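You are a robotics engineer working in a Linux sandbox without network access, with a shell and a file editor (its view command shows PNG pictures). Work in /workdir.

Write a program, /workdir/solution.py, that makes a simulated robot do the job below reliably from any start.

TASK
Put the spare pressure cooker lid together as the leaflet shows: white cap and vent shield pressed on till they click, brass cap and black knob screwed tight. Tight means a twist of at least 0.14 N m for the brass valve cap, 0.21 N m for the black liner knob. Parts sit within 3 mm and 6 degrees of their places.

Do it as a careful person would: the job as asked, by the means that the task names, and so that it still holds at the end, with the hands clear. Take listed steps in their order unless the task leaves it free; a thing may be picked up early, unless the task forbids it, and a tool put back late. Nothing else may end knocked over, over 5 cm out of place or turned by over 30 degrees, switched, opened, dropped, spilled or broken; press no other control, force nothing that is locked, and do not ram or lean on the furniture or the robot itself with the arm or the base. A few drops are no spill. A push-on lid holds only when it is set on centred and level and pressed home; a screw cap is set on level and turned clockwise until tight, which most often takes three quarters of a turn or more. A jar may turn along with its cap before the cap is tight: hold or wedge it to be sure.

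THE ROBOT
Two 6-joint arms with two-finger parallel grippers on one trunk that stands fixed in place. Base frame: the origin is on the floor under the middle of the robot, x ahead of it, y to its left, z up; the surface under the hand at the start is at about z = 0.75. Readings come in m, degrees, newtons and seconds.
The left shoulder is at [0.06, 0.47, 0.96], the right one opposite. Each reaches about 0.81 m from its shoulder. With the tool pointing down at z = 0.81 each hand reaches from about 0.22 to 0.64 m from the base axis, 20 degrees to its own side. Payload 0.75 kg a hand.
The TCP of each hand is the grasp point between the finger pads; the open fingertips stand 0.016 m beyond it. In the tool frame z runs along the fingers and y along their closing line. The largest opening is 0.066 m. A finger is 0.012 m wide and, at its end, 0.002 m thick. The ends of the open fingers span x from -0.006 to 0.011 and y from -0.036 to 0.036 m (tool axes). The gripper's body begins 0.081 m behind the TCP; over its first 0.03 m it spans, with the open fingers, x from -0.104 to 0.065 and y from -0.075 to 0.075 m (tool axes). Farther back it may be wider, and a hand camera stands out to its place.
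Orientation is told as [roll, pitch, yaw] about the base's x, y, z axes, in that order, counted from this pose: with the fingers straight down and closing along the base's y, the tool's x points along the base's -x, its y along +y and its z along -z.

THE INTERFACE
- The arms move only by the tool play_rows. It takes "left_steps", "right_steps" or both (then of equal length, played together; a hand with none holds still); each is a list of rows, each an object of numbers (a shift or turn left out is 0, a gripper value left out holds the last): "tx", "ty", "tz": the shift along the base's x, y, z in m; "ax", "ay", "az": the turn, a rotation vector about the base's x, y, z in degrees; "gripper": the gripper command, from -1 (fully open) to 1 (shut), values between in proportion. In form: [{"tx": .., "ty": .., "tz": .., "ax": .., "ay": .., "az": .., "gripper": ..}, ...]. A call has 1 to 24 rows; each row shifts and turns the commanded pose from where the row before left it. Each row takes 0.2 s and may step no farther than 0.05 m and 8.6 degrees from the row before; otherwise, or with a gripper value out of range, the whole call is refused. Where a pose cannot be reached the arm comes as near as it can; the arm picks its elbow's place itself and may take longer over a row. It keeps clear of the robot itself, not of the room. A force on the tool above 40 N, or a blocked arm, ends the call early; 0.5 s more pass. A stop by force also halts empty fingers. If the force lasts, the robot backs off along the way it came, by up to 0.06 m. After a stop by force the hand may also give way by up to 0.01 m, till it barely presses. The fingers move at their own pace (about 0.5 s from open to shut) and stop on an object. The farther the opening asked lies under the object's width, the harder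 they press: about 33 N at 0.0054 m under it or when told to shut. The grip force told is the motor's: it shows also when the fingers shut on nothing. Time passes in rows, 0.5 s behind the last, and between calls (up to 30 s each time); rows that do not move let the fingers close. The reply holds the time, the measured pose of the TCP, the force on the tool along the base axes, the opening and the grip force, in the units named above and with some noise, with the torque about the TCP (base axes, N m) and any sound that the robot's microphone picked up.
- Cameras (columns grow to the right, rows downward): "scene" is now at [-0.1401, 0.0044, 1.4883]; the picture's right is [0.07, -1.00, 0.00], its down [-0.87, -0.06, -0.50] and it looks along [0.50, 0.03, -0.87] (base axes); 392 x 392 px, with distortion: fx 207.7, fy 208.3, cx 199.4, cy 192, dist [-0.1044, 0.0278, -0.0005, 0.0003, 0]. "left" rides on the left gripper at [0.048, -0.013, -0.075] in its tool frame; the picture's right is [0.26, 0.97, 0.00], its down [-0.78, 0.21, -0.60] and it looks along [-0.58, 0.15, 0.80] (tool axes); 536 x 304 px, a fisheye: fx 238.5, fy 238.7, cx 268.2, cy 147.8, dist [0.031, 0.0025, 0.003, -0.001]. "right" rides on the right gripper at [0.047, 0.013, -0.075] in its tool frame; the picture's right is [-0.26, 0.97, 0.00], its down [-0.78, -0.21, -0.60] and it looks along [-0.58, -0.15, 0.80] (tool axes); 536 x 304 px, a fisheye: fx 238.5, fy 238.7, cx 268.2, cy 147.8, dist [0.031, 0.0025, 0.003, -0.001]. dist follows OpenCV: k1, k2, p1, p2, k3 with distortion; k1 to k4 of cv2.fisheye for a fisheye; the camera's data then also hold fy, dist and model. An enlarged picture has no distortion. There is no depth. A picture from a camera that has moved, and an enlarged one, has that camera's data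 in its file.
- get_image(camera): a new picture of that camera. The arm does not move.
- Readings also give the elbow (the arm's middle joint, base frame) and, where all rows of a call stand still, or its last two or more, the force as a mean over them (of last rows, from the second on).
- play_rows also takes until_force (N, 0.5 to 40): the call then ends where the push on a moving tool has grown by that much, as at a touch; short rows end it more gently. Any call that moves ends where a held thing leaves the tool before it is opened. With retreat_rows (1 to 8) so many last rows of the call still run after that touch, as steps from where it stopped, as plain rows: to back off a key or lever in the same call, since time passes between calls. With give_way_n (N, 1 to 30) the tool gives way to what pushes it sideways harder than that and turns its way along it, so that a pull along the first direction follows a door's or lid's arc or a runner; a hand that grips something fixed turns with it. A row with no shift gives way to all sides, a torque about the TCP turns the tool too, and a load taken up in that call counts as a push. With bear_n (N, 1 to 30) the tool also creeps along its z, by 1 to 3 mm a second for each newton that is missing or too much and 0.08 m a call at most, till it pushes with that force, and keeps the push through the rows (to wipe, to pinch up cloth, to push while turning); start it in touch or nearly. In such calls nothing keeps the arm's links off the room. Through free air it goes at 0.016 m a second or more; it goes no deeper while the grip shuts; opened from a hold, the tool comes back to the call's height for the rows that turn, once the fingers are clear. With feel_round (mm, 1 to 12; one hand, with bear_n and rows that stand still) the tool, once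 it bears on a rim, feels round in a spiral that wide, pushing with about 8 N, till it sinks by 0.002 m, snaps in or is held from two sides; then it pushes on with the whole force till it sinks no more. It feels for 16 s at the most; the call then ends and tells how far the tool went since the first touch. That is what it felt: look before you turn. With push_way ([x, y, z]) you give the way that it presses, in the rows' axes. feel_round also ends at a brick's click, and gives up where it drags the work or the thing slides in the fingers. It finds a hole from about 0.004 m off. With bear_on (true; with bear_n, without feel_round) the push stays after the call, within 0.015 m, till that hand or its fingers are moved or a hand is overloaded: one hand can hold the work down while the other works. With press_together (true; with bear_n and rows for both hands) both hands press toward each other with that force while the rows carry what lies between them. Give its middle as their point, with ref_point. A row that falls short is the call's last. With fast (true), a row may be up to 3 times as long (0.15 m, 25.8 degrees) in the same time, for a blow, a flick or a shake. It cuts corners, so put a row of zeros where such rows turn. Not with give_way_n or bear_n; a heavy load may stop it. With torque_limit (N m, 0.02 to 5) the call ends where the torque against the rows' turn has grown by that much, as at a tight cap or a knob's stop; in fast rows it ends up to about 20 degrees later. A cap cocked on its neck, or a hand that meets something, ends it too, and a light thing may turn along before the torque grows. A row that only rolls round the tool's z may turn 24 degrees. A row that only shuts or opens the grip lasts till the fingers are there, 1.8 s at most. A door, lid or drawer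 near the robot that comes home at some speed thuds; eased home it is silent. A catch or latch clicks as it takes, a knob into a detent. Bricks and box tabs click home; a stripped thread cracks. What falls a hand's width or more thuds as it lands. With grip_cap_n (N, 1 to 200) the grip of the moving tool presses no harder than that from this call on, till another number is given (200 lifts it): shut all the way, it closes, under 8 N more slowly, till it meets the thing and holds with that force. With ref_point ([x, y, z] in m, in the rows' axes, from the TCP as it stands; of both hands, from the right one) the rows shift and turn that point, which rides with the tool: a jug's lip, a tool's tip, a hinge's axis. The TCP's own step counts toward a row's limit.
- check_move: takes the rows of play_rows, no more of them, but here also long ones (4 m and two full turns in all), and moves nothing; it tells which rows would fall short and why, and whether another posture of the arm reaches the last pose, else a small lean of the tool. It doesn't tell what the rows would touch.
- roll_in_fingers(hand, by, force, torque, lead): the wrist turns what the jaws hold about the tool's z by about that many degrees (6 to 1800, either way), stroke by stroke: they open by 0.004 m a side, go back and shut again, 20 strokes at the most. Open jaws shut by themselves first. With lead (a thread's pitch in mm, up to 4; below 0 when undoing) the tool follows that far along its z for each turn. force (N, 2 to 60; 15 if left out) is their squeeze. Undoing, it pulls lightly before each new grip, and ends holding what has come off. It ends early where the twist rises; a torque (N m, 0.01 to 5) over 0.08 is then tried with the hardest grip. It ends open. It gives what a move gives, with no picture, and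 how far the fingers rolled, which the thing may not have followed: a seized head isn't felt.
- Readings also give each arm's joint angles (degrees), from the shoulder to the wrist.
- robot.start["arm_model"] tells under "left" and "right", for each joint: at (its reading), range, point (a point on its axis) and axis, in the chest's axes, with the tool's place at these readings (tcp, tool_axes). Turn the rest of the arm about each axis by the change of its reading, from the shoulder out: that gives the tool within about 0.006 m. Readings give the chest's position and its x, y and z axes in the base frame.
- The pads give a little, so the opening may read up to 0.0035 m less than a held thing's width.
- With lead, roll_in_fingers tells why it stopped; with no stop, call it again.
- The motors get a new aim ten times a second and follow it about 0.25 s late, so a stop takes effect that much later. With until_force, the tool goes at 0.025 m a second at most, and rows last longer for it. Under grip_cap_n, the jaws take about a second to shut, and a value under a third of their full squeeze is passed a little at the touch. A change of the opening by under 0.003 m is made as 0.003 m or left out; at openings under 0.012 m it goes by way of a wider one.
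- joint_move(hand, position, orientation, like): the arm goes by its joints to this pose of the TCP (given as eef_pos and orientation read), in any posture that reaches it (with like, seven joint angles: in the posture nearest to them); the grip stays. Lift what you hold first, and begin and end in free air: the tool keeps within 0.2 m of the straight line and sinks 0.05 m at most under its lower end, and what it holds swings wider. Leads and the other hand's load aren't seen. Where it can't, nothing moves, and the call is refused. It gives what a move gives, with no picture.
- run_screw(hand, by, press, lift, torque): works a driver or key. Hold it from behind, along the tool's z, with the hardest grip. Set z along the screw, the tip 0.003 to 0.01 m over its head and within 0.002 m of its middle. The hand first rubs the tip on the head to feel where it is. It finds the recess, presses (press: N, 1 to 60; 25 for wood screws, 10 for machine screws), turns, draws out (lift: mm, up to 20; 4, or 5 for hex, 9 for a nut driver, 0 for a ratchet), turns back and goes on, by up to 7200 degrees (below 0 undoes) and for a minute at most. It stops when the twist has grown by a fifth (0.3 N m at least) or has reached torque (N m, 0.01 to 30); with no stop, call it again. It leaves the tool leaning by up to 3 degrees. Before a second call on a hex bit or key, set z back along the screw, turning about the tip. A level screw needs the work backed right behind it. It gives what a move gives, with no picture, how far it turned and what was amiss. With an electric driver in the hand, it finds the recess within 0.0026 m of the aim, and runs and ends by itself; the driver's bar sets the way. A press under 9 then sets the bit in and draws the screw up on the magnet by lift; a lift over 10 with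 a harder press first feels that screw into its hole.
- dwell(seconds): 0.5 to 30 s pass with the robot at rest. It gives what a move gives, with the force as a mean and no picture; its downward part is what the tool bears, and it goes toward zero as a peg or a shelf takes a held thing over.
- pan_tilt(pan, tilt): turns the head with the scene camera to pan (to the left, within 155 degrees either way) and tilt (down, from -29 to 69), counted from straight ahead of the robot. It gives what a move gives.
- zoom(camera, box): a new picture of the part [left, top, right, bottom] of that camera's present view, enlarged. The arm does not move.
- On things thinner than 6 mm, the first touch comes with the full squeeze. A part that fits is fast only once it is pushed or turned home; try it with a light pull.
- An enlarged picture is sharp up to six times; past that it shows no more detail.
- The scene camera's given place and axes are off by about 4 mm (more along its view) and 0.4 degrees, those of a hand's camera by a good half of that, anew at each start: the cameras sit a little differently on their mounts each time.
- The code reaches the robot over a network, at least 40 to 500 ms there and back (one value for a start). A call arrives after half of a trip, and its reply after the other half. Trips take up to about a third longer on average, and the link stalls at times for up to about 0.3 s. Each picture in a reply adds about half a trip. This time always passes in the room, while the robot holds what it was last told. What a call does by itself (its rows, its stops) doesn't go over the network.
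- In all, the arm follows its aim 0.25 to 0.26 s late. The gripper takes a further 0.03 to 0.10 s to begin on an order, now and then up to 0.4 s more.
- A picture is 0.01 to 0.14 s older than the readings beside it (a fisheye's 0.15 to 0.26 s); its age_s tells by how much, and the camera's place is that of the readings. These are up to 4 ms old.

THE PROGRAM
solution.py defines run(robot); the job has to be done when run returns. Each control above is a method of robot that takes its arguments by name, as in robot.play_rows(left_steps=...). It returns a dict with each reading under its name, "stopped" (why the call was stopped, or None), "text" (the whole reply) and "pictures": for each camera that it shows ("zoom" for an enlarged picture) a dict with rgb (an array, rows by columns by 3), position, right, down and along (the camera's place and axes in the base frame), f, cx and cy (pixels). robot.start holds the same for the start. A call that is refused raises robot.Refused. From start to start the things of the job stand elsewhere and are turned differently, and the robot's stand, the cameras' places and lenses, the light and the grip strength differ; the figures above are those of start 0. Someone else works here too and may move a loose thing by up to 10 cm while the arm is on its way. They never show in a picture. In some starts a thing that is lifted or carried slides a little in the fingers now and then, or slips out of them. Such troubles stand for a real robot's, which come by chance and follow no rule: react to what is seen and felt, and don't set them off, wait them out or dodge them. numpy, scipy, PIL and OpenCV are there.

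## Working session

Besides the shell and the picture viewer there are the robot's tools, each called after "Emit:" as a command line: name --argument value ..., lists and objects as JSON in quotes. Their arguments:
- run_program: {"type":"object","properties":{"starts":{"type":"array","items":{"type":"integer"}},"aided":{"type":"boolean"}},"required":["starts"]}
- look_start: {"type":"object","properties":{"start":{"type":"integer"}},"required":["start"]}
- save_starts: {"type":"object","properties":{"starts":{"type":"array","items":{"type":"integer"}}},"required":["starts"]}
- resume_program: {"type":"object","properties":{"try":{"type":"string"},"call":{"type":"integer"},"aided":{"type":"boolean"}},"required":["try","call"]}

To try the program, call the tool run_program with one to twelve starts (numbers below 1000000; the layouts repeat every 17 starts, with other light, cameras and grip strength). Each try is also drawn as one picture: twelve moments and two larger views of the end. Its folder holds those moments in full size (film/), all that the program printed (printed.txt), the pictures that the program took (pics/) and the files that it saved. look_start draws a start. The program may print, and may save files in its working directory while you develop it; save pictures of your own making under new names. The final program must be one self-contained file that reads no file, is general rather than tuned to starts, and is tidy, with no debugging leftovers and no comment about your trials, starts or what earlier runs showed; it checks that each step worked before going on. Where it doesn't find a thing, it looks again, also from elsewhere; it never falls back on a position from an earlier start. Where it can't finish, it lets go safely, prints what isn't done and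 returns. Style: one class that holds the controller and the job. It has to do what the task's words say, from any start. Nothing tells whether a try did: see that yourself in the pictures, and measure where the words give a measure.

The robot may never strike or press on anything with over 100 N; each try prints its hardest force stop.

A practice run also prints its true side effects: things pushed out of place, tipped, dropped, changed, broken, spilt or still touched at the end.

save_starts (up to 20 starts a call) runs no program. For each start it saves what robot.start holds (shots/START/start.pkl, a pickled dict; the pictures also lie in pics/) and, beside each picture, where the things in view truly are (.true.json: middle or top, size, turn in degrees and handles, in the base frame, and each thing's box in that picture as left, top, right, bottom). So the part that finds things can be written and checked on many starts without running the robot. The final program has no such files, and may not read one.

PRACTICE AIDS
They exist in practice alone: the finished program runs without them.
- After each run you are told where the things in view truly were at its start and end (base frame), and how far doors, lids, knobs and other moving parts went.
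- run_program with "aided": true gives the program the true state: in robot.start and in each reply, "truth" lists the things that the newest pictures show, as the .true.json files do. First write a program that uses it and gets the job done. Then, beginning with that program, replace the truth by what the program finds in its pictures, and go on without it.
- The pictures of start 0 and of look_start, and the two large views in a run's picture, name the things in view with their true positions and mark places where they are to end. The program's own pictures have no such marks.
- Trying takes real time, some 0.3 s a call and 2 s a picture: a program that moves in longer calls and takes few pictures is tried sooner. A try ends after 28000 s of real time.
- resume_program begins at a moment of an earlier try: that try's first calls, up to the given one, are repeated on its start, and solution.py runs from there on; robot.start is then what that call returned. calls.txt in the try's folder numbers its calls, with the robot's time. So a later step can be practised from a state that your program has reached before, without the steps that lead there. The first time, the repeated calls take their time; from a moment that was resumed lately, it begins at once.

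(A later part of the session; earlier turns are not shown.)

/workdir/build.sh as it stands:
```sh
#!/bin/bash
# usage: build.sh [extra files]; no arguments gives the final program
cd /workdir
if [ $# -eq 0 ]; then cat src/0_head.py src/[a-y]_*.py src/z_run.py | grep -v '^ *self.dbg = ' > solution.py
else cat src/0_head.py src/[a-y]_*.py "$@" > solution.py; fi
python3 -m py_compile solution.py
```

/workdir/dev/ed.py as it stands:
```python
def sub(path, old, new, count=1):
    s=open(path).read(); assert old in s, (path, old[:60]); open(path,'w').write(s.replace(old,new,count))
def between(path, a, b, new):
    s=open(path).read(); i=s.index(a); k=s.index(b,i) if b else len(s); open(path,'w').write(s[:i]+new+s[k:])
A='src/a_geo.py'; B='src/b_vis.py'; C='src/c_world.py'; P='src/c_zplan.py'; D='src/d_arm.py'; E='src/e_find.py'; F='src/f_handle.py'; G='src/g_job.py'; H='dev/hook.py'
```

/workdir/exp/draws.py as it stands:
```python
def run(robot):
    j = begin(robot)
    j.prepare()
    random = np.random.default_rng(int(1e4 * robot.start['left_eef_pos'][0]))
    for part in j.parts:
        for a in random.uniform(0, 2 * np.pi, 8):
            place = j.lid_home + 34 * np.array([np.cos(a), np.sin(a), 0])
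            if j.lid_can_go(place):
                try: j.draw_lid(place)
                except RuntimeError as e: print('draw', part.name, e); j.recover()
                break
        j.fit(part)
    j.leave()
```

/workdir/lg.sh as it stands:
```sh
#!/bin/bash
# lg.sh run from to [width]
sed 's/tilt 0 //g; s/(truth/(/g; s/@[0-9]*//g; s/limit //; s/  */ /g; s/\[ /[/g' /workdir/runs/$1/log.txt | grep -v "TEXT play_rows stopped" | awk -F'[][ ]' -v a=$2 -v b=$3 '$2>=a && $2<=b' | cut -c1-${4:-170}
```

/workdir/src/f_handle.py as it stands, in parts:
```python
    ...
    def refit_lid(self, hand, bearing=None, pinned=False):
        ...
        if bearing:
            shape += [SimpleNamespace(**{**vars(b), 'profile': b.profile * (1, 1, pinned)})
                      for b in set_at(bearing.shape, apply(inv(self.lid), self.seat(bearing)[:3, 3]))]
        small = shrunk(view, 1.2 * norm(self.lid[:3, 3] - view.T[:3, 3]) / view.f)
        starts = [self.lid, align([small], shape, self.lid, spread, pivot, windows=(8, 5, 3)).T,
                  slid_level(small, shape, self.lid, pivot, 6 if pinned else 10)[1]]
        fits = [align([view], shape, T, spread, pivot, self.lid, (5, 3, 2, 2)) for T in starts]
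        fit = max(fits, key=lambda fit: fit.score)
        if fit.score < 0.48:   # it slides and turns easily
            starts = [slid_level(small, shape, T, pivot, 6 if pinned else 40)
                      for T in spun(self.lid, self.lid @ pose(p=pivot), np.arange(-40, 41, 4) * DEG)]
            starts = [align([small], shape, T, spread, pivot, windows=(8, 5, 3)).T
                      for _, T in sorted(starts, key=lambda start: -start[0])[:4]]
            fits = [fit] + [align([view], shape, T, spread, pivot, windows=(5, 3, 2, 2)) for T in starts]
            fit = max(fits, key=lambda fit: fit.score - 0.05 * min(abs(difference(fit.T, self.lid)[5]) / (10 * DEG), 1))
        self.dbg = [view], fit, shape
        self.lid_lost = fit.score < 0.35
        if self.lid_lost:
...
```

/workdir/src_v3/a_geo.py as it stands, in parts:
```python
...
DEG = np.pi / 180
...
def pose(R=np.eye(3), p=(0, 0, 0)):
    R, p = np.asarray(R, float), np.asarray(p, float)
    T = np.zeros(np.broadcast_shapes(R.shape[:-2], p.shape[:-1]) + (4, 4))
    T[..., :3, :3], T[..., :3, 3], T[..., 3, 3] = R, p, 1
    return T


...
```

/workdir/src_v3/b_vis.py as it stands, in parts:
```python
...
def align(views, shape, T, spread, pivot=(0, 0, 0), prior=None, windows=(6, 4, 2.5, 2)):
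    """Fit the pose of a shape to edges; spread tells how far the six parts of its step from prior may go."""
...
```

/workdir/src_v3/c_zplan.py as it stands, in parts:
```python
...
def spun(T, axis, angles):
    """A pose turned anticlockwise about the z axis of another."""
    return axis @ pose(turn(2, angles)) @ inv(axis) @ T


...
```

```bash
cd /workdir; ./lg.sh 059_start2011 0 999 170 | grep "lidfit\|MISS" | sed -n 20,30p;  ./lg.sh 059_start2014 0 999 170 | grep "lidfit\|MISS" | sed -n 8,26p; grep -n "^def slid_level" -A22 src/b_vis.py; grep -n "^def align" -A48 src/b_vis.py
```

```text
[174 357s] MISS [2.4 -3.5 -0. -0. 0. 0.4] ( [577. -70. 797.] yaw -90.0 )
[178 362s] lidfit 0.74 [-0.07 0.26 -0.23 0.02 -0.06 -0.02]
[180 364s] lidfit 0.75 [0.17 -0.09 0.2 0.02 0.04 0.02]
[188 380s] lidfit 0.54 [0.39 -0.07 -0.1 0.08 -0.23 -0.6 ]
[188 380s] MISS [-10.6 7.4 -0. -0. 0. 1.7] ( [548. -78. 797.] yaw -96.0 )
[192 386s] lidfit 0.70 [1.04 -0.68 0.79 -0.13 -0.05 -4.56]
[194 389s] lidfit 0.71 [-0.36 -0.06 -0.26 -0.08 0.05 0.1 ]
[204 407s] lidfit 0.69 [-0.87 0.69 -0.45 0.01 0.06 1.58]
[204 407s] MISS [-4.2 1.9 -0. -0. 0. 2.6] ( [577. -53. 797.] yaw -92.0 )
[209 417s] lidfit 0.71 [-1.36 1.02 0.3 0.34 0.58 0.31]
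[211 419s] lidfit 0.70 [-0.1 -0.33 0.39 0.01 -0.05 0.05]
[130 280s] MISS [0.5 -1.4 0. -0. -0. -0. ] ( [538. -69. 797.] yaw -90.0 )
[134 285s] lidfit 0.76 [1.2 0.74 0.63 0.28 -0.44 0.01]
[136 288s] lidfit 0.75 [-0.52 -1.05 -0.24 -0.12 0.26 -0.04]
[147 306s] lidfit 0.53 [-0.8 0.09 -0.49 0.02 -0.14 3.13]
[147 306s] MISS [-3. 0.5 0. -0. 0. -2.7] ( [582. -75. 797.] yaw -82.0 )
[151 310s] lidfit 0.75 [-0.04 -0.31 -0.28 -0.13 0.11 5.4 ]
[153 313s] lidfit 0.74 [-0.19 0.05 0.54 0.09 0.05 0.06]
[164 331s] lidfit 0.75 [0.03 -0.24 0.15 -0.11 -0.13 2.88]
[164 331s] MISS [-9.3 5.9 0. -0. 0. -7.5] ( [547. -76. 797.] yaw -83.0 )
[168 338s] lidfit 0.75 [-0.51 0.18 -0.18 0.04 0.31 0.14]
[170 340s] lidfit 0.73 [0.14 -0.79 -0.36 -0.15 0.08 0.02]
[179 356s] lidfit 0.49 [0.07 0.03 0.25 0.31 -0.16 0.09]
[179 356s] MISS [3.2 -6.7 0. -0. -0. -0.2] ( [576. -64. 797.] yaw -94.0 )
[183 363s] lidfit 0.75 [0.54 0.18 -0.16 -0.23 -0.18 -4.48]
[185 365s] lidfit 0.74 [0.24 -0.03 0.34 -0.2 0.01 0.28]
[193 380s] lidfit 0.76 [0.39 0.23 -0.03 0.36 -0.1 -2.91]
[193 380s] MISS [-10.8 6. 0. -0. 0. 8.5] ( [549. -77. 797.] yaw -98.0 )
[197 385s] lidfit 0.72 [-0.57 -0.53 0.07 -0.12 0.16 0.04]
[199 387s] lidfit 0.70 [0.19 0.48 0.58 0.09 0.02 0.13]
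249:def slid_level(view, shape, T, pivot, radius):
250-    """The score and the pose of slide() for a thing that keeps its height."""
251-    score, pixel = slide(view, shape, T, pivot, radius)
252-    centre = apply(T, pivot)
253-    return score, pose(p=on_level(view, pixel, centre[2]) - centre) @ T
254-
255-
256-def slid_round(view, shape, T, pivot, radius):
257-    """The score and the pose of slide() for a camera that may be turned."""
258-    score, pixel = slide(view, shape, T, pivot, radius)
259-    eye = view.T[:3, 3]
260-    return score, pose(swing(unit(apply(T, pivot) - eye), sight(view, pixel)), eye) @ pose(p=-eye) @ T
194:def align(views, shape, T, spread, pivot=(0, 0, 0), prior=None, windows=(6, 4, 2.5, 2)):
195-    """Fit the pose of a shape to edges; spread tells how far the six parts of its step from prior may go."""
196-    prior = T if prior is None else prior
197-    stiffness = np.diag(np.asarray(spread, float) ** -2.0)
198-    no_fit = SimpleNamespace(T=T, score=0.0, seen=0.0)
199-    for window in windows:
200-        found, total = [], 0
201-        for view in views:
202-            centre = apply(T, pivot)
203-            points, pixels, normals = traced(view, shape, T, 4 / scale(view, centre))
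204-            ok = shown(view, pixels)
205-            total += len(ok)
206-            if ok.sum() > 5:
207-                points, pixels, normals = points[ok], pixels[ok], normals[ok]
208-                G = np.stack([((project(view, points + 0.01 * e) - pixels) * normals).sum(1) * 100
209-                              for e in np.eye(3)], 1)
210-                found.append((np.c_[G, np.cross(points - centre, G)], *nearest_edges(view, pixels, normals, window)))
211-        if not found:
212-            return no_fit
213-        J, offset, good = (np.concatenate(column) for column in zip(*found))
214-        off_prior, step = difference(T, prior, pivot), np.zeros(6)
215-        for _ in range(6):
216-            weight = 0.5 * good / (1 + ((offset - J @ step) / (0.3 * window)) ** 2) ** 2
217-            information = J.T @ (J * weight[:, None])
218-            step = np.linalg.solve(information + stiffness, J.T @ (weight * offset) - stiffness @ off_prior)
219-        T = moved(T, step, pivot)
220-    support = good * np.exp(-((offset - J @ step) / 1.2) ** 2)
221-    return SimpleNamespace(T=T, score=support.mean(), seen=len(good) / total)
222-
223-
224-def edge_maps(view):
225-    """For eight directions, how much more edge there is at a pixel than round it."""
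226-    if view.maps is None:
227-        view.maps = []
228-        for c, s in zip(np.cos(np.arange(8) * np.pi / 8), np.sin(np.arange(8) * np.pi / 8)):
229-            edge = strength(norm(view.gx * c + view.gy * s, axis=2), 0.85 * norm(view.gx * s - view.gy * c, axis=2))
230-            edge = edge.astype(np.float32) * (view.hidden == 0)
231-            view.maps.append(cv2.GaussianBlur(edge, (0, 0), 1.2) - 0.7 * cv2.GaussianBlur(edge, (0, 0), 5))
232-    return view.maps
233-
234-
235-def slide(view, shape, T, pivot, radius):
236-    """Slide an outline over the picture by up to radius pixels: its best fit and where the pivot then shows."""
237-    centre = apply(T, pivot)
238-    _, pixels, normals = traced(view, shape, T, 2.5 / scale(view, centre))
239-    directions = np.round(np.arctan2(normals[:, 1], normals[:, 0]) / (np.pi / 8)).astype(int) % 8
240-    maps, size = edge_maps(view), 2 * radius + 1
241-    votes = np.zeros((size, size), np.float32)
242-    for (u, v), k in zip(np.round(pixels).astype(int) - radius, directions):
```

```bash
cd /workdir; python3 - <<'E'
import sys; sys.path.append('dev')
from ed import *
sub(F,'''        if fit.score < 0.48:   # it slides and turns easily
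''','''        if fit.score < 0.6:   # its round rim also fits at a wrong turn
            other = max((align([view], shape, T, spread, pivot, windows=(5, 3, 2, 2))
                         for T in spun(fit.T, fit.T @ pose(p=pivot), np.array([-4, 4]) * DEG)), key=lambda f: f.score)
            fit = other if other.score > fit.score + 0.08 else fit
        if fit.score < 0.48:   # it slides and turns easily
''')
E
sed -i 's/j.lid_home + 34 \*/j.lid_home + 38 */' exp/draws.py; ./build.sh; python3 tmp/lint.py; ./build.sh dev/hook.py exp/draws.py
```

```text
unused method __init__
unused run
attrs never read []
2057 lines; longest [120, 120, 120, 120, 120] over 120: 0
['        """Let each hand look at the lid from several postures, to learn how its readings differ from the truth."""']
```

Emit:
run_program --starts '[2011,2018,2019,2020]' --aided true

```text
start 2011: the program ran to its end; ended at 1882 s after 984 calls; force stops 0; side effects: none; picture: runs/060_start2011/film.png
truly, at the start (base frame, m): red float middle [0.405, -0.042, 0.774], turned -33.0 degrees; safety valve plunger middle [0.365, -0.082, 0.763], turned -84.0 degrees; blue sealing ring middle [0.588, 0.21, 0.772], turned -90.0 degrees; aluminum liner plate middle [0.619, -0.306, 0.771], turned -74.0 degrees; white float cap middle [0.413, 0.113, 0.769], turned -38.0 degrees; brass valve cap middle [0.426, -0.312, 0.776], turned -112.0 degrees; vent shield middle [0.394, -0.185, 0.774], turned 161.0 degrees; black liner knob middle [0.335, -0.202, 0.76], turned 153.0 degrees; spare cooker lid middle [0.538, -0.07, 0.797], turned -90.0 degrees; green prep board middle [0.563, -0.07, 0.762], turned -90.0 degrees
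truly, at the end (base frame, m): red float middle [0.552, -0.129, 0.811], turned -11.0 degrees; safety valve plunger middle [0.469, -0.084, 0.811], turned -157.0 degrees; blue sealing ring middle [0.521, -0.084, 0.808], turned -97.0 degrees; aluminum liner plate middle [0.521, -0.083, 0.815], turned -88.0 degrees; white float cap middle [0.552, -0.129, 0.823], turned -8.0 degrees; brass valve cap middle [0.469, -0.084, 0.816], turned -2.0 degrees; vent shield middle [0.553, -0.039, 0.811], turned 93.0 degrees; black liner knob middle [0.521, -0.084, 0.834], turned 38.0 degrees; tray divider middle [0.373, 0.691, 0.788], turned -90.0 degrees; tray divider middle [0.338, 0.691, 0.788], turned -90.0 degrees; linen tray middle [0.583, 0.691, 0.775], turned -90.0 degrees

start 2018: the program crashed; ended at 1375 s after 702 calls; force stops 2, the hardest at 40 N; side effects: none; picture: runs/060_start2018/film.png
truly, at the start (base frame, m): red float middle [0.438, 0.228, 0.774], turned -118.0 degrees; safety valve plunger middle [0.36, -0.093, 0.763], turned 53.0 degrees; blue sealing ring middle [0.581, 0.304, 0.772], turned -100.0 degrees; aluminum liner plate middle [0.569, -0.25, 0.771], turned -74.0 degrees; white float cap middle [0.36, 0.043, 0.757], turned -81.0 degrees; brass valve cap middle [0.35, -0.024, 0.764], turned 167.0 degrees; vent shield middle [0.352, -0.184, 0.762], turned 117.0 degrees; black liner knob middle [0.383, -0.367, 0.768], turned -44.0 degrees; spare cooker lid middle [0.538, -0.02, 0.797], turned -90.0 degrees; green prep board middle [0.563, -0.02, 0.762], turned -90.0 degrees
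truly, at the end (base frame, m): red float middle [0.584, -0.078, 0.811], turned 140.0 degrees; safety valve plunger middle [0.503, -0.032, 0.811], turned 114.0 degrees; blue sealing ring middle [0.554, -0.033, 0.808], turned -62.0 degrees; aluminum liner plate middle [0.569, -0.25, 0.771], turned -74.0 degrees; white float cap middle [0.584, -0.078, 0.823], turned -57.0 degrees; brass valve cap middle [0.502, -0.032, 0.816], turned 145.0 degrees; vent shield middle [0.586, 0.012, 0.811], turned 115.0 degrees; black liner knob middle [0.383, -0.367, 0.768], turned -44.0 degrees; tray divider middle [0.373, 0.741, 0.788], turned -90.0 degrees; tray divider middle [0.338, 0.741, 0.788], turned -90.0 degrees; linen tray middle [0.583, 0.741, 0.775], turned -90.0 degrees
brass cap: the right arm was stopped: stopped in row 7 (right hand): the force on the tool passed its limit at 40 N (the readings are from after the stop); the commanded pose is now the measured one
sealing ring: the left arm was stopped: stopped in row 6 (left hand): the held thing left the tool; the commanded pose is now the measured one
draw liner plate the left arm was stopped: stopped in row 5 (left hand): the force on the tool passed its limit at 40 N (the readings are from after the stop); the commanded pose is now the measured one
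Traceback (most recent call last):
  File "solution.py", line 2203, in run
    try: j.draw_lid(place)
         ~~~~~~~~~~^^^^^^^
  File "solution.py", line 2091, in new
    r = old(self, *a, **k)
  File "solution.py", line 1738, in draw_lid
    self.follow(hand, moves @ self.true_pose(hand), -lift)
    ~~~~~~~~~~~^^^^^^^^^^^^^^^^^^^^^^^^^^^^^^^^^^^^^^^^^^^
  File "solution.py", line 2091, in new
    r = old(self, *a, **k)
  File "solution.py", line 916, in follow
    return self.play(hand, aims, not push, **limits)
           ~~~~~~~~~^^^^^^^^^^^^^^^^^^^^^^^^^^^^^^^^
  File "solution.py", line 899, in play
    raise RuntimeError(f'the {hand} arm was stopped: {stopped}')
RuntimeError: the left arm was stopped: stopped in row 5 (left hand): the force on the tool passed its limit at 40 N (the readings are from after the stop); the commanded pose is now the measured one

During handling of the above exception, another exception occurred:

Traceback (most recent call last):
  File "solution.py", line 2204, in run
    except RuntimeError as e: print('draw', part.name, e); j.recover()
                                                           ~~~~~~~~~^^
  File "solution.py", line 2091, in new
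    r = old(self, *a, **k)
  File "solution.py", line 1995, in recover
    self.find_lid(self.overview())
    ~~~~~~~~~~~~~^^^^^^^^^^^^^^^^^
  File "solution.py", line 1195, in find_lid
    raise RuntimeError('the lid is not in sight')
RuntimeError: the lid is not in sight

start 2019: the program crashed; ended at 1427 s after 815 calls; force stops 6, the hardest at 40 N; side effects: none; picture: runs/060_start2019/film.png
truly, at the start (base frame, m): red float middle [0.402, 0.014, 0.774], turned -37.0 degrees; safety valve plunger middle [0.355, -0.053, 0.763], turned 103.0 degrees; blue sealing ring middle [0.618, 0.403, 0.772], turned 67.0 degrees; aluminum liner plate middle [0.592, -0.196, 0.771], turned -12.0 degrees; white float cap middle [0.363, 0.289, 0.757], turned 166.0 degrees; brass valve cap middle [0.411, -0.209, 0.776], turned 144.0 degrees; vent shield middle [0.435, -0.284, 0.774], turned -22.0 degrees; black liner knob middle [0.355, -0.104, 0.76], turned 43.0 degrees; spare cooker lid middle [0.538, 0.03, 0.797], turned -90.0 degrees; green prep board middle [0.563, 0.03, 0.762], turned -90.0 degrees
truly, at the end (base frame, m): red float middle [0.588, -0.046, 0.811], turned -27.0 degrees; safety valve plunger middle [0.52, 0.019, 0.811], turned 132.0 degrees; blue sealing ring middle [0.57, 0.007, 0.808], turned 0.0 degrees; aluminum liner plate middle [0.592, -0.196, 0.771], turned -12.0 degrees; white float cap middle [0.588, -0.046, 0.823], turned 145.0 degrees; brass valve cap middle [0.52, 0.019, 0.816], turned 70.0 degrees; vent shield middle [0.612, 0.041, 0.811], turned 32.0 degrees; black liner knob middle [0.355, -0.104, 0.76], turned 43.0 degrees; tray divider middle [0.373, 0.791, 0.788], turned -90.0 degrees; tray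 divider middle [0.338, 0.791, 0.788], turned -90.0 degrees
e
plunger: the left arm was stopped: stopped in row 6 (left hand): the force on the tool passed its limit at 40 N (the readings are from after the stop); the commanded pose is now the measured one
brass cap: the right arm was stopped: stopped in row 5 (right hand): the force on the tool passed its limit at 40 N (the readings are from after the stop); the commanded pose is now the measured one
sealing ring: the left arm was stopped: stopped in row 6 (left hand): the force on the tool passed its limit at 40 N (the readings are from after the stop); the commanded pose is now the measured one
draw liner plate the right arm was stopped: stopped in row 7 (right hand): the force on the tool passed its limit at 40 N (the readings are from after the stop); the commanded pose is now the measured one
Traceback (most recent call last):
  File "solution.py", line 2203, in run
    try: j.draw_lid(place)
         ~~~~~~~~~~^^^^^^^
  File "solution.py", line 2091, in new
    r = old(self, *a, **k)
  File "solution.py", line 1738, in draw_lid
    self.follow(hand, moves @ self.true_pose(hand), -lift)
    ~~~~~~~~~~~^^^^^^^^^^^^^^^^^^^^^^^^^^^^^^^^^^^^^^^^^^^
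  File "solution.py", line 2091, in new
    r = old(self, *a, **k)
  File "solution.py", line 916, in follow
    return self.play(hand, aims, not push, **limits)
           ~~~~~~~~~^^^^^^^^^^^^^^^^^^^^^^^^^^^^^^^^
  File "solution.py", line 899, in play
    raise RuntimeError(f'the {hand} arm was stopped: {stopped}')
RuntimeError: the right arm was stopped: stopped in row 7 (right hand): the force on the tool passed its limit at 40 N (the readings are from after the stop); the commanded pose is now the measured one

During handling of the above exception, another exception occurred:

Traceback (most recent call last):
  File "solution.py", line 2204, in run
    except RuntimeError as e: print('draw', part.name, e); j.recover()
                                                           ~~~~~~~~~^^
  File "solution.py", line 2091, in new
    r = old(self, *a, **k)
  File "solution.py", line 1995, in recover
    self.find_lid(self.overview())
    ~~~~~~~~~~~~~^^^^^^^^^^^^^^^^^
  File "solution.py", line 1195, in find_lid
    raise RuntimeError('the lid is not in sight')
RuntimeError: the lid is not in sight

start 2020: the program ran to its end; ended at 1841 s after 1044 calls; force stops 0; side effects: none; picture: runs/060_start2020/film.png
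truly, at the start (base frame, m): red float middle [0.498, 0.072, 0.774], turned -84.0 degrees; safety valve plunger middle [0.369, -0.183, 0.763], turned 125.0 degrees; blue sealing ring middle [0.542, 0.258, 0.772], turned -107.0 degrees; aluminum liner plate middle [0.538, -0.342, 0.771], turned 171.0 degrees; white float cap middle [0.359, -0.14, 0.757], turned 75.0 degrees; brass valve cap middle [0.455, -0.528, 0.763], turned 9.0 degrees; vent shield middle [0.341, -0.236, 0.762], turned 59.0 degrees; black liner knob middle [0.36, -0.401, 0.76], turned -87.0 degrees; spare cooker lid middle [0.538, -0.07, 0.797], turned -90.0 degrees; green prep board middle [0.563, -0.07, 0.762], turned -90.0 degrees
truly, at the end (base frame, m): red float middle [0.567, -0.108, 0.811], turned 124.0 degrees; safety valve plunger middle [0.478, -0.08, 0.811], turned -135.0 degrees; blue sealing ring middle [0.528, -0.069, 0.808], turned -161.0 degrees; aluminum liner plate middle [0.528, -0.07, 0.815], turned -79.0 degrees; white float cap middle [0.567, -0.108, 0.823], turned -103.0 degrees; brass valve cap middle [0.477, -0.08, 0.816], turned 89.0 degrees; vent shield middle [0.551, -0.02, 0.811], turned -6.0 degrees; black liner knob middle [0.528, -0.07, 0.834], turned 176.0 degrees; tray divider middle [0.373, 0.691, 0.788], turned -90.0 degrees; tray divider middle [0.338, 0.691, 0.788], turned -90.0 degrees; linen tray middle [0.583, 0.691, 0.775], turned -90.0 degrees
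```

```bash
cd /workdir; for s in 2011 2018 2019 2020; do echo == $s; ./lg.sh 060_start$s 0 9999 200 | grep "DRAWN\|PRINT\|FITTED\|STOPPED" | sed 's/lean.*yaw \(.*(\)/yaw \1/' | cut -c1-150; done
```

```text
== 2011
[107 247s] DRAWN [520.6 -106.5 796. ] [519.8 -102.5 796. ] yaw -1.3 ( [523. -102. 797.] yaw -91.0 )
[124 274s] DRAWN [534.6 -71.1 796. ] [539.4 -76.9 795.9] yaw 1.4 ( [543. -77. 797.] yaw -88.0 )
[161 332s] FITTED red float real 219
[176 359s] DRAWN [533. -33.2 796. ] [532.5 -31.8 796.5] yaw -2.6 ( [536. -32. 797.] yaw -92.0 )
[200 398s] DRAWN [534.6 -71.1 796. ] [530. -63.6 796.1] yaw -1.3 ( [534. -63. 797.] yaw -91.0 )
[242 478s] FITTED white cap real 321
[258 506s] DRAWN [540.4 -108.7 796. ] [538.7 -101.2 796.4] yaw 1.3 ( [543. -101. 797.] yaw -88.0 )
[274 531s] DRAWN [534.6 -71.1 796. ] [539.3 -74.6 796.6] yaw 0.7 ( [543. -74. 797.] yaw -89.0 )
[314 596s] FITTED plunger real 405
[331 625s] DRAWN [527.6 -33.8 796. ] [534.8 -39.1 795. ] yaw 0.0 ( [539. -38. 797.] yaw -89.0 )
[347 651s] DRAWN [534.6 -71.1 796. ] [528.9 -60.7 796.4] yaw 3.1 ( [533. -60. 797.] yaw -86.0 )
[480 916s] STOPPED play_rows stopped in row 8 (right hand): the torque grew by the amount asked; the commanded pose is now the measured one
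[507 953s] FITTED brass cap real 679
[524 983s] DRAWN [572.5 -73.7 796. ] [569.8 -67.4 795.7] yaw 3.1 ( [573. -66. 797.] yaw -86.0 )
[539 1007s] DRAWN [534.6 -71.1 796. ] [545.1 -79.3 796.1] yaw -2.6 ( [548. -79. 797.] yaw -92.0 )
[583 1075s] FITTED vent shield real 778
[600 1105s] DRAWN [510.4 -41.8 796. ] [524.1 -51.2 796. ] yaw 0.5 ( [528. -51. 797.] yaw -89.0 )
[648 1186s] FITTED sealing ring real 855
[669 1228s] DRAWN [498.7 -83.8 796. ] [498.5 -78.9 795.8] yaw -2.2 ( [502. -78. 797.] yaw -92.0 )
[683 1251s] DRAWN [534.6 -71.1 796. ] [530. -67. 795.8] yaw 0.6 ( [533. -66. 797.] yaw -89.0 )
[731 1329s] FITTED liner plate real 962
[748 1358s] DRAWN [563. -96.3 796. ] [536.3 -66.4 795.8] yaw 0.8 ( [539. -65. 797.] yaw -88.0 )
[955 1835s] STOPPED play_rows stopped in row 19 (right hand): the torque grew by the amount asked; the commanded pose is now the measured one
[980 1872s] FITTED black knob real 1467
== 2018
[109 267s] DRAWN [574.5 -22.3 796. ] [574.1 -22.5 796.5] yaw 5.6 ( [575. -19. 797.] yaw -84.0 )
[123 292s] DRAWN [536.5 -22.6 796. ] [551.8 -33.5 796.5] yaw -1.6 ( [552. -30. 797.] yaw -91.0 )
[190 422s] FITTED red float real 259
[209 456s] DRAWN [498.7 -18.5 796. ] [510.8 -24.6 796.3] yaw -2.4 ( [511. -22. 797.] yaw -105.0 )
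[243 511s] FITTED white cap real 328
[259 541s] DRAWN [565.4 2.1 796. ] [567.9 3.3 795.9] yaw 16.8 ( [568. 7. 797.] yaw -73.0 )
[278 574s] DRAWN [536.5 -22.6 796. ] [545.2 -25.9 796.6] yaw 0.7 ( [545. -22. 797.] yaw -89.0 )
[319 645s] FITTED plunger real 421
[334 671s] DRAWN [572.9 -11.7 796. ] [567.4 -3.2 796.1] yaw -6.6 ( [569. -1. 797.] yaw -97.0 )
[343 686s] STOPPED play_rows stopped in row 7 (right hand): the force on the tool passed its at 40 N (the readings are from after the stop); the comma
[344 687s] PRINT brass cap: the right arm was stopped: stopped in row 7 (right hand): the force on the tool passed its at 40 N (the readings are from 
[485 988s] STOPPED play_rows stopped in row 5 (left hand): the torque grew by the amount asked; the commanded pose is now the measured one
[515 1031s] FITTED brass cap real 725
[531 1062s] DRAWN [570.5 -5.6 796. ] [561.2 -14.7 797. ] yaw -1.3 ( [563. -10. 797.] yaw -91.0 )
[587 1168s] FITTED vent shield real 819
[605 1197s] DRAWN [574.3 -19.6 796. ] [569.2 -26. 797.4] yaw 6.6 ( [571. -21. 797.] yaw -83.0 )
[623 1235s] DRAWN [536.5 -22.6 796. ] [554.5 -34.4 796.4] yaw -1.0 ( [555. -31. 797.] yaw -91.0 )
[638 1269s] STOPPED play_rows stopped in row 6 (left hand): the held thing left the tool; the commanded pose is now the measured one
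[639 1270s] PRINT sealing ring: the left arm was stopped: stopped in row 6 (left hand): the held thing left the tool; the commanded pose is now the me
[678 1334s] FITTED sealing ring real 926
[689 1353s] STOPPED play_rows stopped in row 5 (left hand): the force on the tool passed its at 40 N (the readings are from after the stop); the comma
[690 1354s] PRINT draw liner plate the left arm was stopped: stopped in row 5 (left hand): the force on the tool passed its at 40 N (the readings are 
== 2019
[105 230s] DRAWN [568.2 54.7 796. ] [565.9 47. 796.3] yaw 5.7 ( [566. 44. 797.] yaw -84.0 )
[120 252s] DRAWN [537.1 32.9 796. ] [536.4 30. 796.4] yaw 0.6 ( [537. 27. 797.] yaw -89.0 )
[167 326s] FITTED red float real 221
[185 361s] DRAWN [571.8 17.5 796. ] [575.6 17. 796.8] yaw -3.8 ( [575. 13. 797.] yaw -94.0 )
[196 376s] STOPPED play_rows stopped in row 6 (left hand): the force on the tool passed its at 40 N (the readings are from after the stop); the comman
[197 377s] PRINT white cap: the left arm was stopped: stopped in row 6 (left hand): the force on the tool passed its at 40 N (the readings are from af
[285 531s] FITTED white cap real 366
[300 560s] STOPPED play_rows stopped in row 6 (right hand): the force on the tool passed its at 40 N (the readings are from after the stop); the comma
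[301 560s] PRINT draw plunger the right arm was stopped: stopped in row 6 (right hand): the force on the tool passed its at 40 N (the readings are fro
[322 595s] STOPPED play_rows stopped in row 6 (left hand): the force on the tool passed its at 40 N (the readings are from after the stop); the comman
[323 596s] PRINT plunger: the left arm was stopped: stopped in row 6 (left hand): the force on the tool passed its at 40 N (the readings are from afte
[372 667s] FITTED plunger real 452
[394 704s] DRAWN [574.8 28. 796. ] [574.7 29.4 797.5] yaw -1.2 ( [576. 25. 797.] yaw -91.0 )
[407 723s] STOPPED play_rows stopped in row 5 (right hand): the force on the tool passed its at 40 N (the readings are from after the stop); the comma
[408 724s] PRINT brass cap: the right arm was stopped: stopped in row 5 (right hand): the force on the tool passed its at 40 N (the readings are from 
[553 1016s] STOPPED play_rows stopped in row 9 (left hand): the torque grew by the amount asked; the commanded pose is now the measured one
[592 1064s] FITTED brass cap real 777
[608 1090s] DRAWN [501.8 18.8 796. ] [508.3 20.2 797.3] yaw -5.7 ( [508. 18. 797.] yaw -96.0 )
[623 1115s] DRAWN [537.1 32.9 796. ] [528.6 22.7 796.8] yaw 4.1 ( [529. 20. 797.] yaw -86.0 )
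[704 1250s] FITTED vent shield real 914
[719 1276s] DRAWN [568.9 12.1 796. ] [570.3 8.5 796.8] yaw -14.7 ( [570. 5. 797.] yaw -105.0 )
[730 1293s] STOPPED play_rows stopped in row 6 (left hand): the force on the tool passed its at 40 N (the readings are from after the stop); the comma
[731 1294s] PRINT sealing ring: the left arm was stopped: stopped in row 6 (left hand): the force on the tool passed its at 40 N (the readings are fro
[785 1376s] FITTED sealing ring real 1002
[802 1407s] STOPPED play_rows stopped in row 7 (right hand): the force on the tool passed its at 40 N (the readings are from after the stop); the comm
[803 1408s] PRINT draw liner plate the right arm was stopped: stopped in row 7 (right hand): the force on the tool passed its at 40 N (the readings ar
== 2020
[104 221s] DRAWN [553.1 -97.4 796. ] [556.9 -98. 796.8] yaw -1.6 ( [562. -102. 797.] yaw -92.0 )
[120 245s] DRAWN [532.4 -65.5 796. ] [536.9 -67.7 796.7] yaw -0.8 ( [542. -71. 797.] yaw -91.0 )
[186 355s] FITTED red float real 227
[201 378s] DRAWN [535.9 -27.7 796. ] [540.3 -31. 796.4] yaw -16.6 ( [546. -35. 797.] yaw -107.0 )
[218 404s] DRAWN [532.4 -65.5 796. ] [529.4 -57.4 796.7] yaw -3.1 ( [535. -61. 797.] yaw -94.0 )
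[288 516s] FITTED white cap real 347
[305 544s] DRAWN [494.7 -60.2 796. ] [496.4 -58.4 797.1] yaw 0.5 ( [502. -62. 797.] yaw -90.0 )
[320 567s] DRAWN [532.4 -65.5 796. ] [531.5 -62.4 796.9] yaw 2.1 ( [537. -66. 797.] yaw -89.0 )
[375 639s] FITTED plunger real 434
[390 662s] DRAWN [564.5 -85.9 796. ] [562.2 -79.7 796.7] yaw -5.5 ( [568. -83. 797.] yaw -96.0 )
[405 685s] DRAWN [532.4 -65.5 796. ] [538.8 -69.9 797. ] yaw -1.5 ( [544. -73. 797.] yaw -92.0 )
[525 923s] STOPPED play_rows stopped in row 17 (right hand): the torque grew by the amount asked; the commanded pose is now the measured one
[552 956s] FITTED brass cap real 692
[567 980s] DRAWN [539.7 -102.8 796. ] [539. -99.9 796.9] yaw -3.0 ( [544. -103. 797.] yaw -94.0 )
[584 1005s] DRAWN [532.4 -65.5 796. ] [544.5 -77. 796.6] yaw 8.9 ( [550. -81. 797.] yaw -82.0 )
[629 1068s] FITTED vent shield real 780
[645 1094s] DRAWN [499.3 -46.8 796. ] [501.3 -48.7 796.5] yaw -0.4 ( [507. -52. 797.] yaw -91.0 )
[664 1122s] DRAWN [532.4 -65.5 796. ] [526.5 -58.3 796.1] yaw 3.5 ( [532. -62. 797.] yaw -87.0 )
[709 1193s] FITTED sealing ring real 869
[727 1227s] DRAWN [514.5 -99.1 796. ] [512.7 -94.8 796.7] yaw -4.1 ( [518. -98. 797.] yaw -95.0 )
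[744 1253s] DRAWN [532.4 -65.5 796. ] [540.6 -76.8 796.6] yaw 15.5 ( [546. -80. 797.] yaw -75.0 )
[786 1323s] FITTED liner plate real 972
[805 1360s] DRAWN [504.3 -39.9 796. ] [507.9 -44.4 797.1] yaw 17.0 ( [515. -47. 797.] yaw -73.0 )
[819 1384s] DRAWN [532.4 -65.5 796. ] [527.9 -61.1 795.8] yaw 11.2 ( [535. -65. 797.] yaw -79.0 )
[1013 1797s] STOPPED play_rows stopped in row 18 (right hand): the torque grew by the amount asked; the commanded pose is now the measured one
[1040 1832s] FITTED black knob real 1459
```

```bash
cd /workdir; sed -n 1,135p src/e_find.py; for s in 2018 2019; do ./lg.sh 060_start$s 0 9999 200 | grep "DRAW \|dragged\|STOPPED.*force" | sed 's/lean.*yaw/yaw/; s/ M \[.*//; s/play_rows stopped in//; s/: the force.*//' | cut -c1-130; done; ls -t runs/060_start2019/pics/*.png | head -0; ls runs/060_start2019/pics/ | sort -n | tail -8;  ls runs/060_start2018/pics/ | sort -n | tail -8
```

```text
    # Finding things

    def loose_parts(self):
        return [part for part in self.parts if not part.fitted]

    def plate_fitted(self):
        return any(part.keyed and part.fitted for part in self.parts)

    def level_at(self, point):
        """The height of what a small thing at this point would rest on; it may be in the lid or under its edge."""
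        x, y, _ = apply(inv(self.board), point)
        if norm(point[:2] - self.lid[:2, 3]) < 104 and point[2] > LID_FLOOR - 12:
            return PLATE_TOP if self.plate_fitted() else LID_FLOOR
        return BOARD_TOP if abs(x) < BOARD_HALF[0] and abs(y) < BOARD_HALF[1] else TABLE

    def under_lid(self, points, eyes):
        """Whether the lid comes between points and eyes."""
        return covered(LID_BULK, *np.broadcast_arrays(apply(inv(self.lid), points), apply(inv(self.lid), eyes)))

    def find_board(self):
        field = np.array([[x, y, BOARD_TOP] for x in (200, 800) for y in (-720, 720)])
        bare_table = [(x, y, TABLE) for x in (240, 280) for y in range(-300, 301, 20)]
        self.gains['scene'] = tint(self.scene_view(field), bare_table)
        view = self.scene_view(field)
        green = cv2.morphologyEx(colours(view.rgb)['green'].astype(np.uint8), cv2.MORPH_OPEN, np.ones((2, 2)))
        _, labels, stats, _ = cv2.connectedComponentsWithStats(green)
        if len(stats) < 2:
            raise RuntimeError('the green board is not in sight')
        points = on_level(view, np.argwhere(labels == 1 + stats[1:, cv2.CC_STAT_AREA].argmax())[:, ::-1], BOARD_TOP)
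        centre, sides, angle = cv2.minAreaRect(points[:, :2].astype(np.float32))
        yaw = wrap(2 * (angle * DEG + (sides[0] > sides[1]) * np.pi / 2)) / 2
        self.board = pose(turn(2, yaw), np.r_[centre, BOARD_TOP])
        view = self.overview()
        self.board = align([view], board_edges(), self.board, [20, 20, 0.01, 1e-4, 1e-4, 3 * DEG], windows=(8, 5, 3)).T
        return view

    def find_large(self, overview, thing, starts, reach, tilt):
        """Slide a large thing from each start and fit the likeliest in closer pictures; the best fit comes first."""
        slid = [slid_level(overview, thing.shape, T, thing.middle, int(reach * scale(overview, T[:3, 3])))
                for T in starts]
        slid = sorted(slid, key=lambda s: -s[0])[:40]
        fits, yaws = [], SPINS if len(thing.shape) > 1 else [0]
        for _, T in sorted(slid, key=lambda s: -s[0] * colour_match(overview, thing, s[1])):
            if len(fits) < 5 and all(norm(T[:3, 3] - fit.T[:3, 3]) > 30 and fit.score < 0.45 for fit in fits):
                view = self.scene_view(apply(T, thing.hull * (1.3, 1.3, 1)))
                fits.append(search(view, thing, T @ pose(turn(2, yaws)), 20, [20, 20, 2, tilt, tilt, 10 * DEG])[0])
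        return sorted((fit for fit in fits if fit.score > 0.25), key=lambda fit: -fit.score)

    def find_level(self, overview, thing, level):
        """Search the board for a large thing that lies level at a known height."""
        places = apply(self.board, [(x, y, 0) for x in (-120, 0, 120) for y in np.arange(-420, 421, 120)])
        fits = self.find_large(overview, thing, [laid(thing, np.eye(3), at, level) for at in places], 75, 0.1 * DEG)[:1]
        for fit in fits:
            hide(overview, apply(fit.T, thing.hull))
            fit.T = laid(thing, fit.T[:3, :3], fit.T[:3, 3], level)
        return fits

    def find_fallen(self, overview, part):
        """Search all round for a large part, which may lean on something."""
        self.map_heights(without=part)
        hide_skin(overview, apply(self.lid, LID.skin))
        places = apply(self.board, [(x, y, 0) for x in range(-300, 181, 30) for y in range(-540, 541, 30)])
        return self.find_large(overview, part, [at_rest(self.maps[1], part, at) for at in places], 18, 3 * DEG)

    def find_lid(self, overview):
        lid = SimpleNamespace(**{**vars(LID), 'shape': self.lid_shape()})
        fits = self.find_level(overview, lid, LID_FLOOR + LID.hull[:, 2].min())
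        if not fits:
            raise RuntimeError('the lid is not in sight')
        self.lid, self.lid_lost = fits[0].T, False

    def overview(self):
        """A picture of the whole board, with the hands out of the way."""
        for hand in HANDS:
            self.park(hand)
        return self.scene_view(apply(self.board, BOARD_CORNERS * 1.2))

    def head_views(self):
        return [self.scene_view(apply(self.board, [(x, y, 0)]), 84) for x in (-220, 50) for y in (-420, -140, 140, 420)]

    def find_small(self, wanted, views):
        """Rate each small thing in some views as each wanted part, and keep the likeliest places as leads."""
        spots = []
        for view in views:
            for b in BOARD_SOCKETS:
                hide(view, apply(self.board, surface([b], None)), 0)
            for b in self.lid_shape():
                if b.profile[:, 0].max() < 50:
                    hide(view, apply(self.lid, surface([b], None)), 1)
            for part in self.loose_parts():
                if part.T is not None and part.colour != 'blue':
                    hide(view, apply(part.T, part.hull), 0)
            for pixel in blobs(view, 10 * scale(view, view.subject)):
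                at = on_level(view, pixel, LID_FLOOR + 10)
                if self.level_at(at) < LID_FLOOR:
                    at = on_level(view, pixel, BOARD_TOP + 5)
                at = on_level(view, pixel, self.level_at(at) + 10)
                local = apply(inv(self.board), at)
                if in_picture(view, pixel, 15) and at[0] > 190 and local[0] < 165 and -620 < local[1] < 550:
                    spots.append((np.abs(pixel - len(view.rgb) / 2).max(), at, view))
        distinct = []
        for _, at, view in sorted(spots, key=lambda spot: spot[0]):
            if all(norm(at - other) > 12 for other, _ in distinct):
                distinct.append((at, view))
        for part in sorted(wanted, key=lambda part: (part.colour == 'grey', -part.radius)):
            leads = []
            for at, view in distinct:
                starts = [laid(part, R, at, self.level_at(at)) for R in attitudes((0, 90, 180), 24)]
                leads.append((search(view, part, starts, 22, [10, 10, 1.5, 8 * DEG, 8 * DEG, 15 * DEG])[0], view))
            part.leads = [fit for fit, _ in sorted(leads, key=lambda lead: -lead[0].score) if fit.score > 0.1]
            for view in views if part.leads else ():
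                hide(view, apply(part.leads[0].T, part.hull), 0)

    def place_of(self, part):
        return self.lid @ pose(p=part.place) if part.fitted else part.T

    def map_heights(self, without=None):
        """Draw the maps of heights anew, each widened by its margin, leaving out one part."""
        points = [apply(self.lid, LID_SKIN)] + [apply(squared_up(part, self.place_of(part)), part.skin)
                                                for part in self.parts if part is not without and part.T is not None]
        heights = heaped(self.bare_heights, np.vstack(points))
        self.maps = {margin: widened(heights, margin) for margin in (1, 4, 9)}
        self.maps[30] = np.maximum(widened(self.maps[9], 21), BOARD_TOP + 30)

    def look_at(self, point, back, others=()):
        """Bring a hand's camera to see a point that far beyond its pads, from another side than in other views."""
        R = tool_axes(*np.meshgrid(SPINS[::2], np.arange(-10, 41, 10) * DEG)).reshape(-1, 3, 3)
        tools, costs = pose(R, point - R @ (PAD + back * UP)), []
        sight_line = np.linspace(PAD + back * UP, self.arms['left'].mount[:3, 3], 20)[4:]
        cloud = np.vstack([fingertips(FULL_OPENING), behind_fingertips(FULL_OPENING)])
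        for hand in HANDS:
            cameras = apply(tools, self.arms[hand].mount[:3, 3])
            eyes = unit(cameras - point)
            costs.append(awkwardness(hand, tools) + 3 * (np.arccos(eyes[:, 2]) - 40 * DEG) ** 2
[86 220s] DRAW [536.5 -22.6 796. ] yaw -0.1 -> [574.5 -22.3 796. ]
[104 261s] dragged right [49. 55. 54. -35. 39. 50.] [0.5 -1.2 -0.6 1.1 0.9 -0.9] F [-10.6 -12.6 -1.5]
[109 267s] DRAW [574.1 -22.5 796.5] yaw 5.6 -> [536.5 -22.6 796. ]
[118 285s] dragged right [50. 50. 65. -41. 35. 59.] [-16.5 9.7 -0.5 0.4 1.1 0.4] F [20.3 18.4 -13.9]
[190 422s] DRAW [550.6 -32.9 796.1] yaw -1.4 -> [498.7 -18.5 796. ]
[204 449s] dragged right [49. 46. 67. -19. 36. 30.] [-14.2 7.8 -0.2 0.1 0.9 1.2] F [18.8 17.6 -7.5]
[243 511s] DRAW [510.2 -24.4 796.3] yaw -15.2 -> [565.4 2.1 796. ]
[254 534s] dragged right [47. 54. 56. -24. 30. 31.] [-1.7 -1.1 0.4 -0.1 1. -0.3] F [-11.6 -12.7 -1.8]
[259 541s] DRAW [567.9 3.3 795.9] yaw 16.8 -> [536.5 -22.6 796. ]
[273 568s] dragged right [51. 49. 65. -41. 35. 60.] [-9.2 2.2 -0.9 0.3 1.4 -0.5] F [19. 21.4 -8. ]
[319 645s] DRAW [544.5 -24.9 796.3] yaw 0.9 -> [572.9 -11.7 796. ]
[329 664s] dragged right [37. 56. 52. 31. 39. -52.] [4.3 -7.9 -0.4 -1.1 -0.2 -0.5] F [-15.5 -11.3 -2.5]
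[334 671s] DRAW [567.4 -3.2 796.1] yaw -6.6 -> [536.5 -22.6 796. ]
[343 686s] STOPPED  row 7 (right hand)
[515 1031s] DRAW [546.8 6.5 797.2] yaw -16.4 -> [570.5 -5.6 796. ]
[526 1055s] dragged left [-43. 55. 54. -11. 33. 26.] [5. 6.4 -0.3 0.4 0.2 0.7] F [-11.5 9. -1.4]
[587 1168s] DRAW [561. -15.2 797.5] yaw -1.3 -> [574.3 -19.6 796. ]
[600 1191s] dragged left [-39. 60. 47. -32. 38. 55.] [4.3 6.9 -1.2 1.1 -0.6 -0.2] F [-15.2 11.3 -1.9]
[605 1197s] DRAW [569.2 -26. 797.4] yaw 6.6 -> [536.5 -22.6 796. ]
[618 1228s] dragged right [47. 51. 61. -26. 36. 40.] [-17.9 12.3 -0.8 0.1 1.1 1.2] F [21.9 19. -13.9]
[678 1334s] DRAW [554.1 -34.9 796.4] yaw -0.4 -> [548.2 13.5 796. ]
[689 1353s] STOPPED  row 5 (left hand)
[89 204s] DRAW [537.1 32.9 796. ] yaw 0.0 -> [568.2 54.7 796. ]
[100 224s] dragged left [-40. 51. 58. 1. 39. -5.] [3.2 7.6 0.2 0.4 0.5 0.2] F [-14.3 9.6 -3.8]
[105 230s] DRAW [565.9 47. 796.3] yaw 5.7 -> [537.1 32.9 796. ]
[115 247s] dragged left [-41. 48. 63. -4. 36. 4.] [-10.2 -7.6 -0.9 0.5 0.8 -1.2] F [18.5 -13.3 -12.7]
[167 326s] DRAW [536.7 31. 796.9] yaw 0.6 -> [571.8 17.5 796. ]
[180 355s] dragged left [-48. 54. 54. 32. 39. -52.] [-3.1 0.2 -0. -0.5 1.3 0.8] F [-12.3 13. -3.7]
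[185 361s] DRAW [575.6 17. 796.8] yaw -3.8 -> [537.1 32.9 796. ]
[196 376s] STOPPED  row 6 (left hand)
[285 531s] DRAW [576.4 16.9 797. ] yaw -3.9 -> [509. 7.3 796. ]
[300 560s] STOPPED  row 6 (right hand)
[312 580s] DRAW [579.3 16.4 796.3] yaw -1.4 -> [537.1 32.9 796. ]
[322 595s] STOPPED  row 6 (left hand)
[372 667s] DRAW [577.6 12.5 796.6] yaw 0.3 -> [574.8 28. 796. ]
[389 698s] dragged right [40. 58. 49. 27. 32. -41.] [-1.1 0.1 -0.2 -0.8 -0.4 0.4] F [-14.7 -12.5 -0.5]
[394 704s] DRAW [574.7 29.4 797.5] yaw -1.2 -> [537.1 32.9 796. ]
[407 723s] STOPPED  row 5 (right hand)
[592 1064s] DRAW [551.4 31.2 797. ] yaw -13.0 -> [501.8 18.8 796. ]
[603 1084s] dragged left [-49. 47. 65. 19. 40. -40.] [-8.4 -3.5 -1.4 0.1 0.9 -0.1] F [16.3 -16.2 -13.1]
[608 1090s] DRAW [508.3 20.2 797.3] yaw -5.7 -> [537.1 32.9 796. ]
[618 1110s] dragged left [-37. 46. 71. -41. 32. 59.] [7.8 9.8 -0.7 1.1 -0.4 0.6] F [-11.9 5.6 -1.3]
[704 1250s] DRAW [528.6 22.9 796.5] yaw 4.3 -> [568.9 12.1 796. ]
[714 1270s] dragged left [-46. 57. 47. 19. 42. -35.] [-1.3 3.8 0.1 0.1 1.1 0.4] F [-15.2 14.8 -2.4]
[719 1276s] DRAW [570.3 8.5 796.8] yaw -14.7 -> [537.1 32.9 796. ]
[730 1293s] STOPPED  row 6 (left hand)
[785 1376s] DRAW [570.6 8. 796.2] yaw -14.5 -> [505.7 11.5 796. ]
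[802 1407s] STOPPED  row 7 (right hand)
869_zoom.json
869_zoom.png
870_zoom.json
870_zoom.png
871_zoom.json
871_zoom.png
873_zoom.json
873_zoom.png
755_zoom.json
755_zoom.png
756_zoom.json
756_zoom.png
757_zoom.json
757_zoom.png
759_zoom.json
759_zoom.png
```

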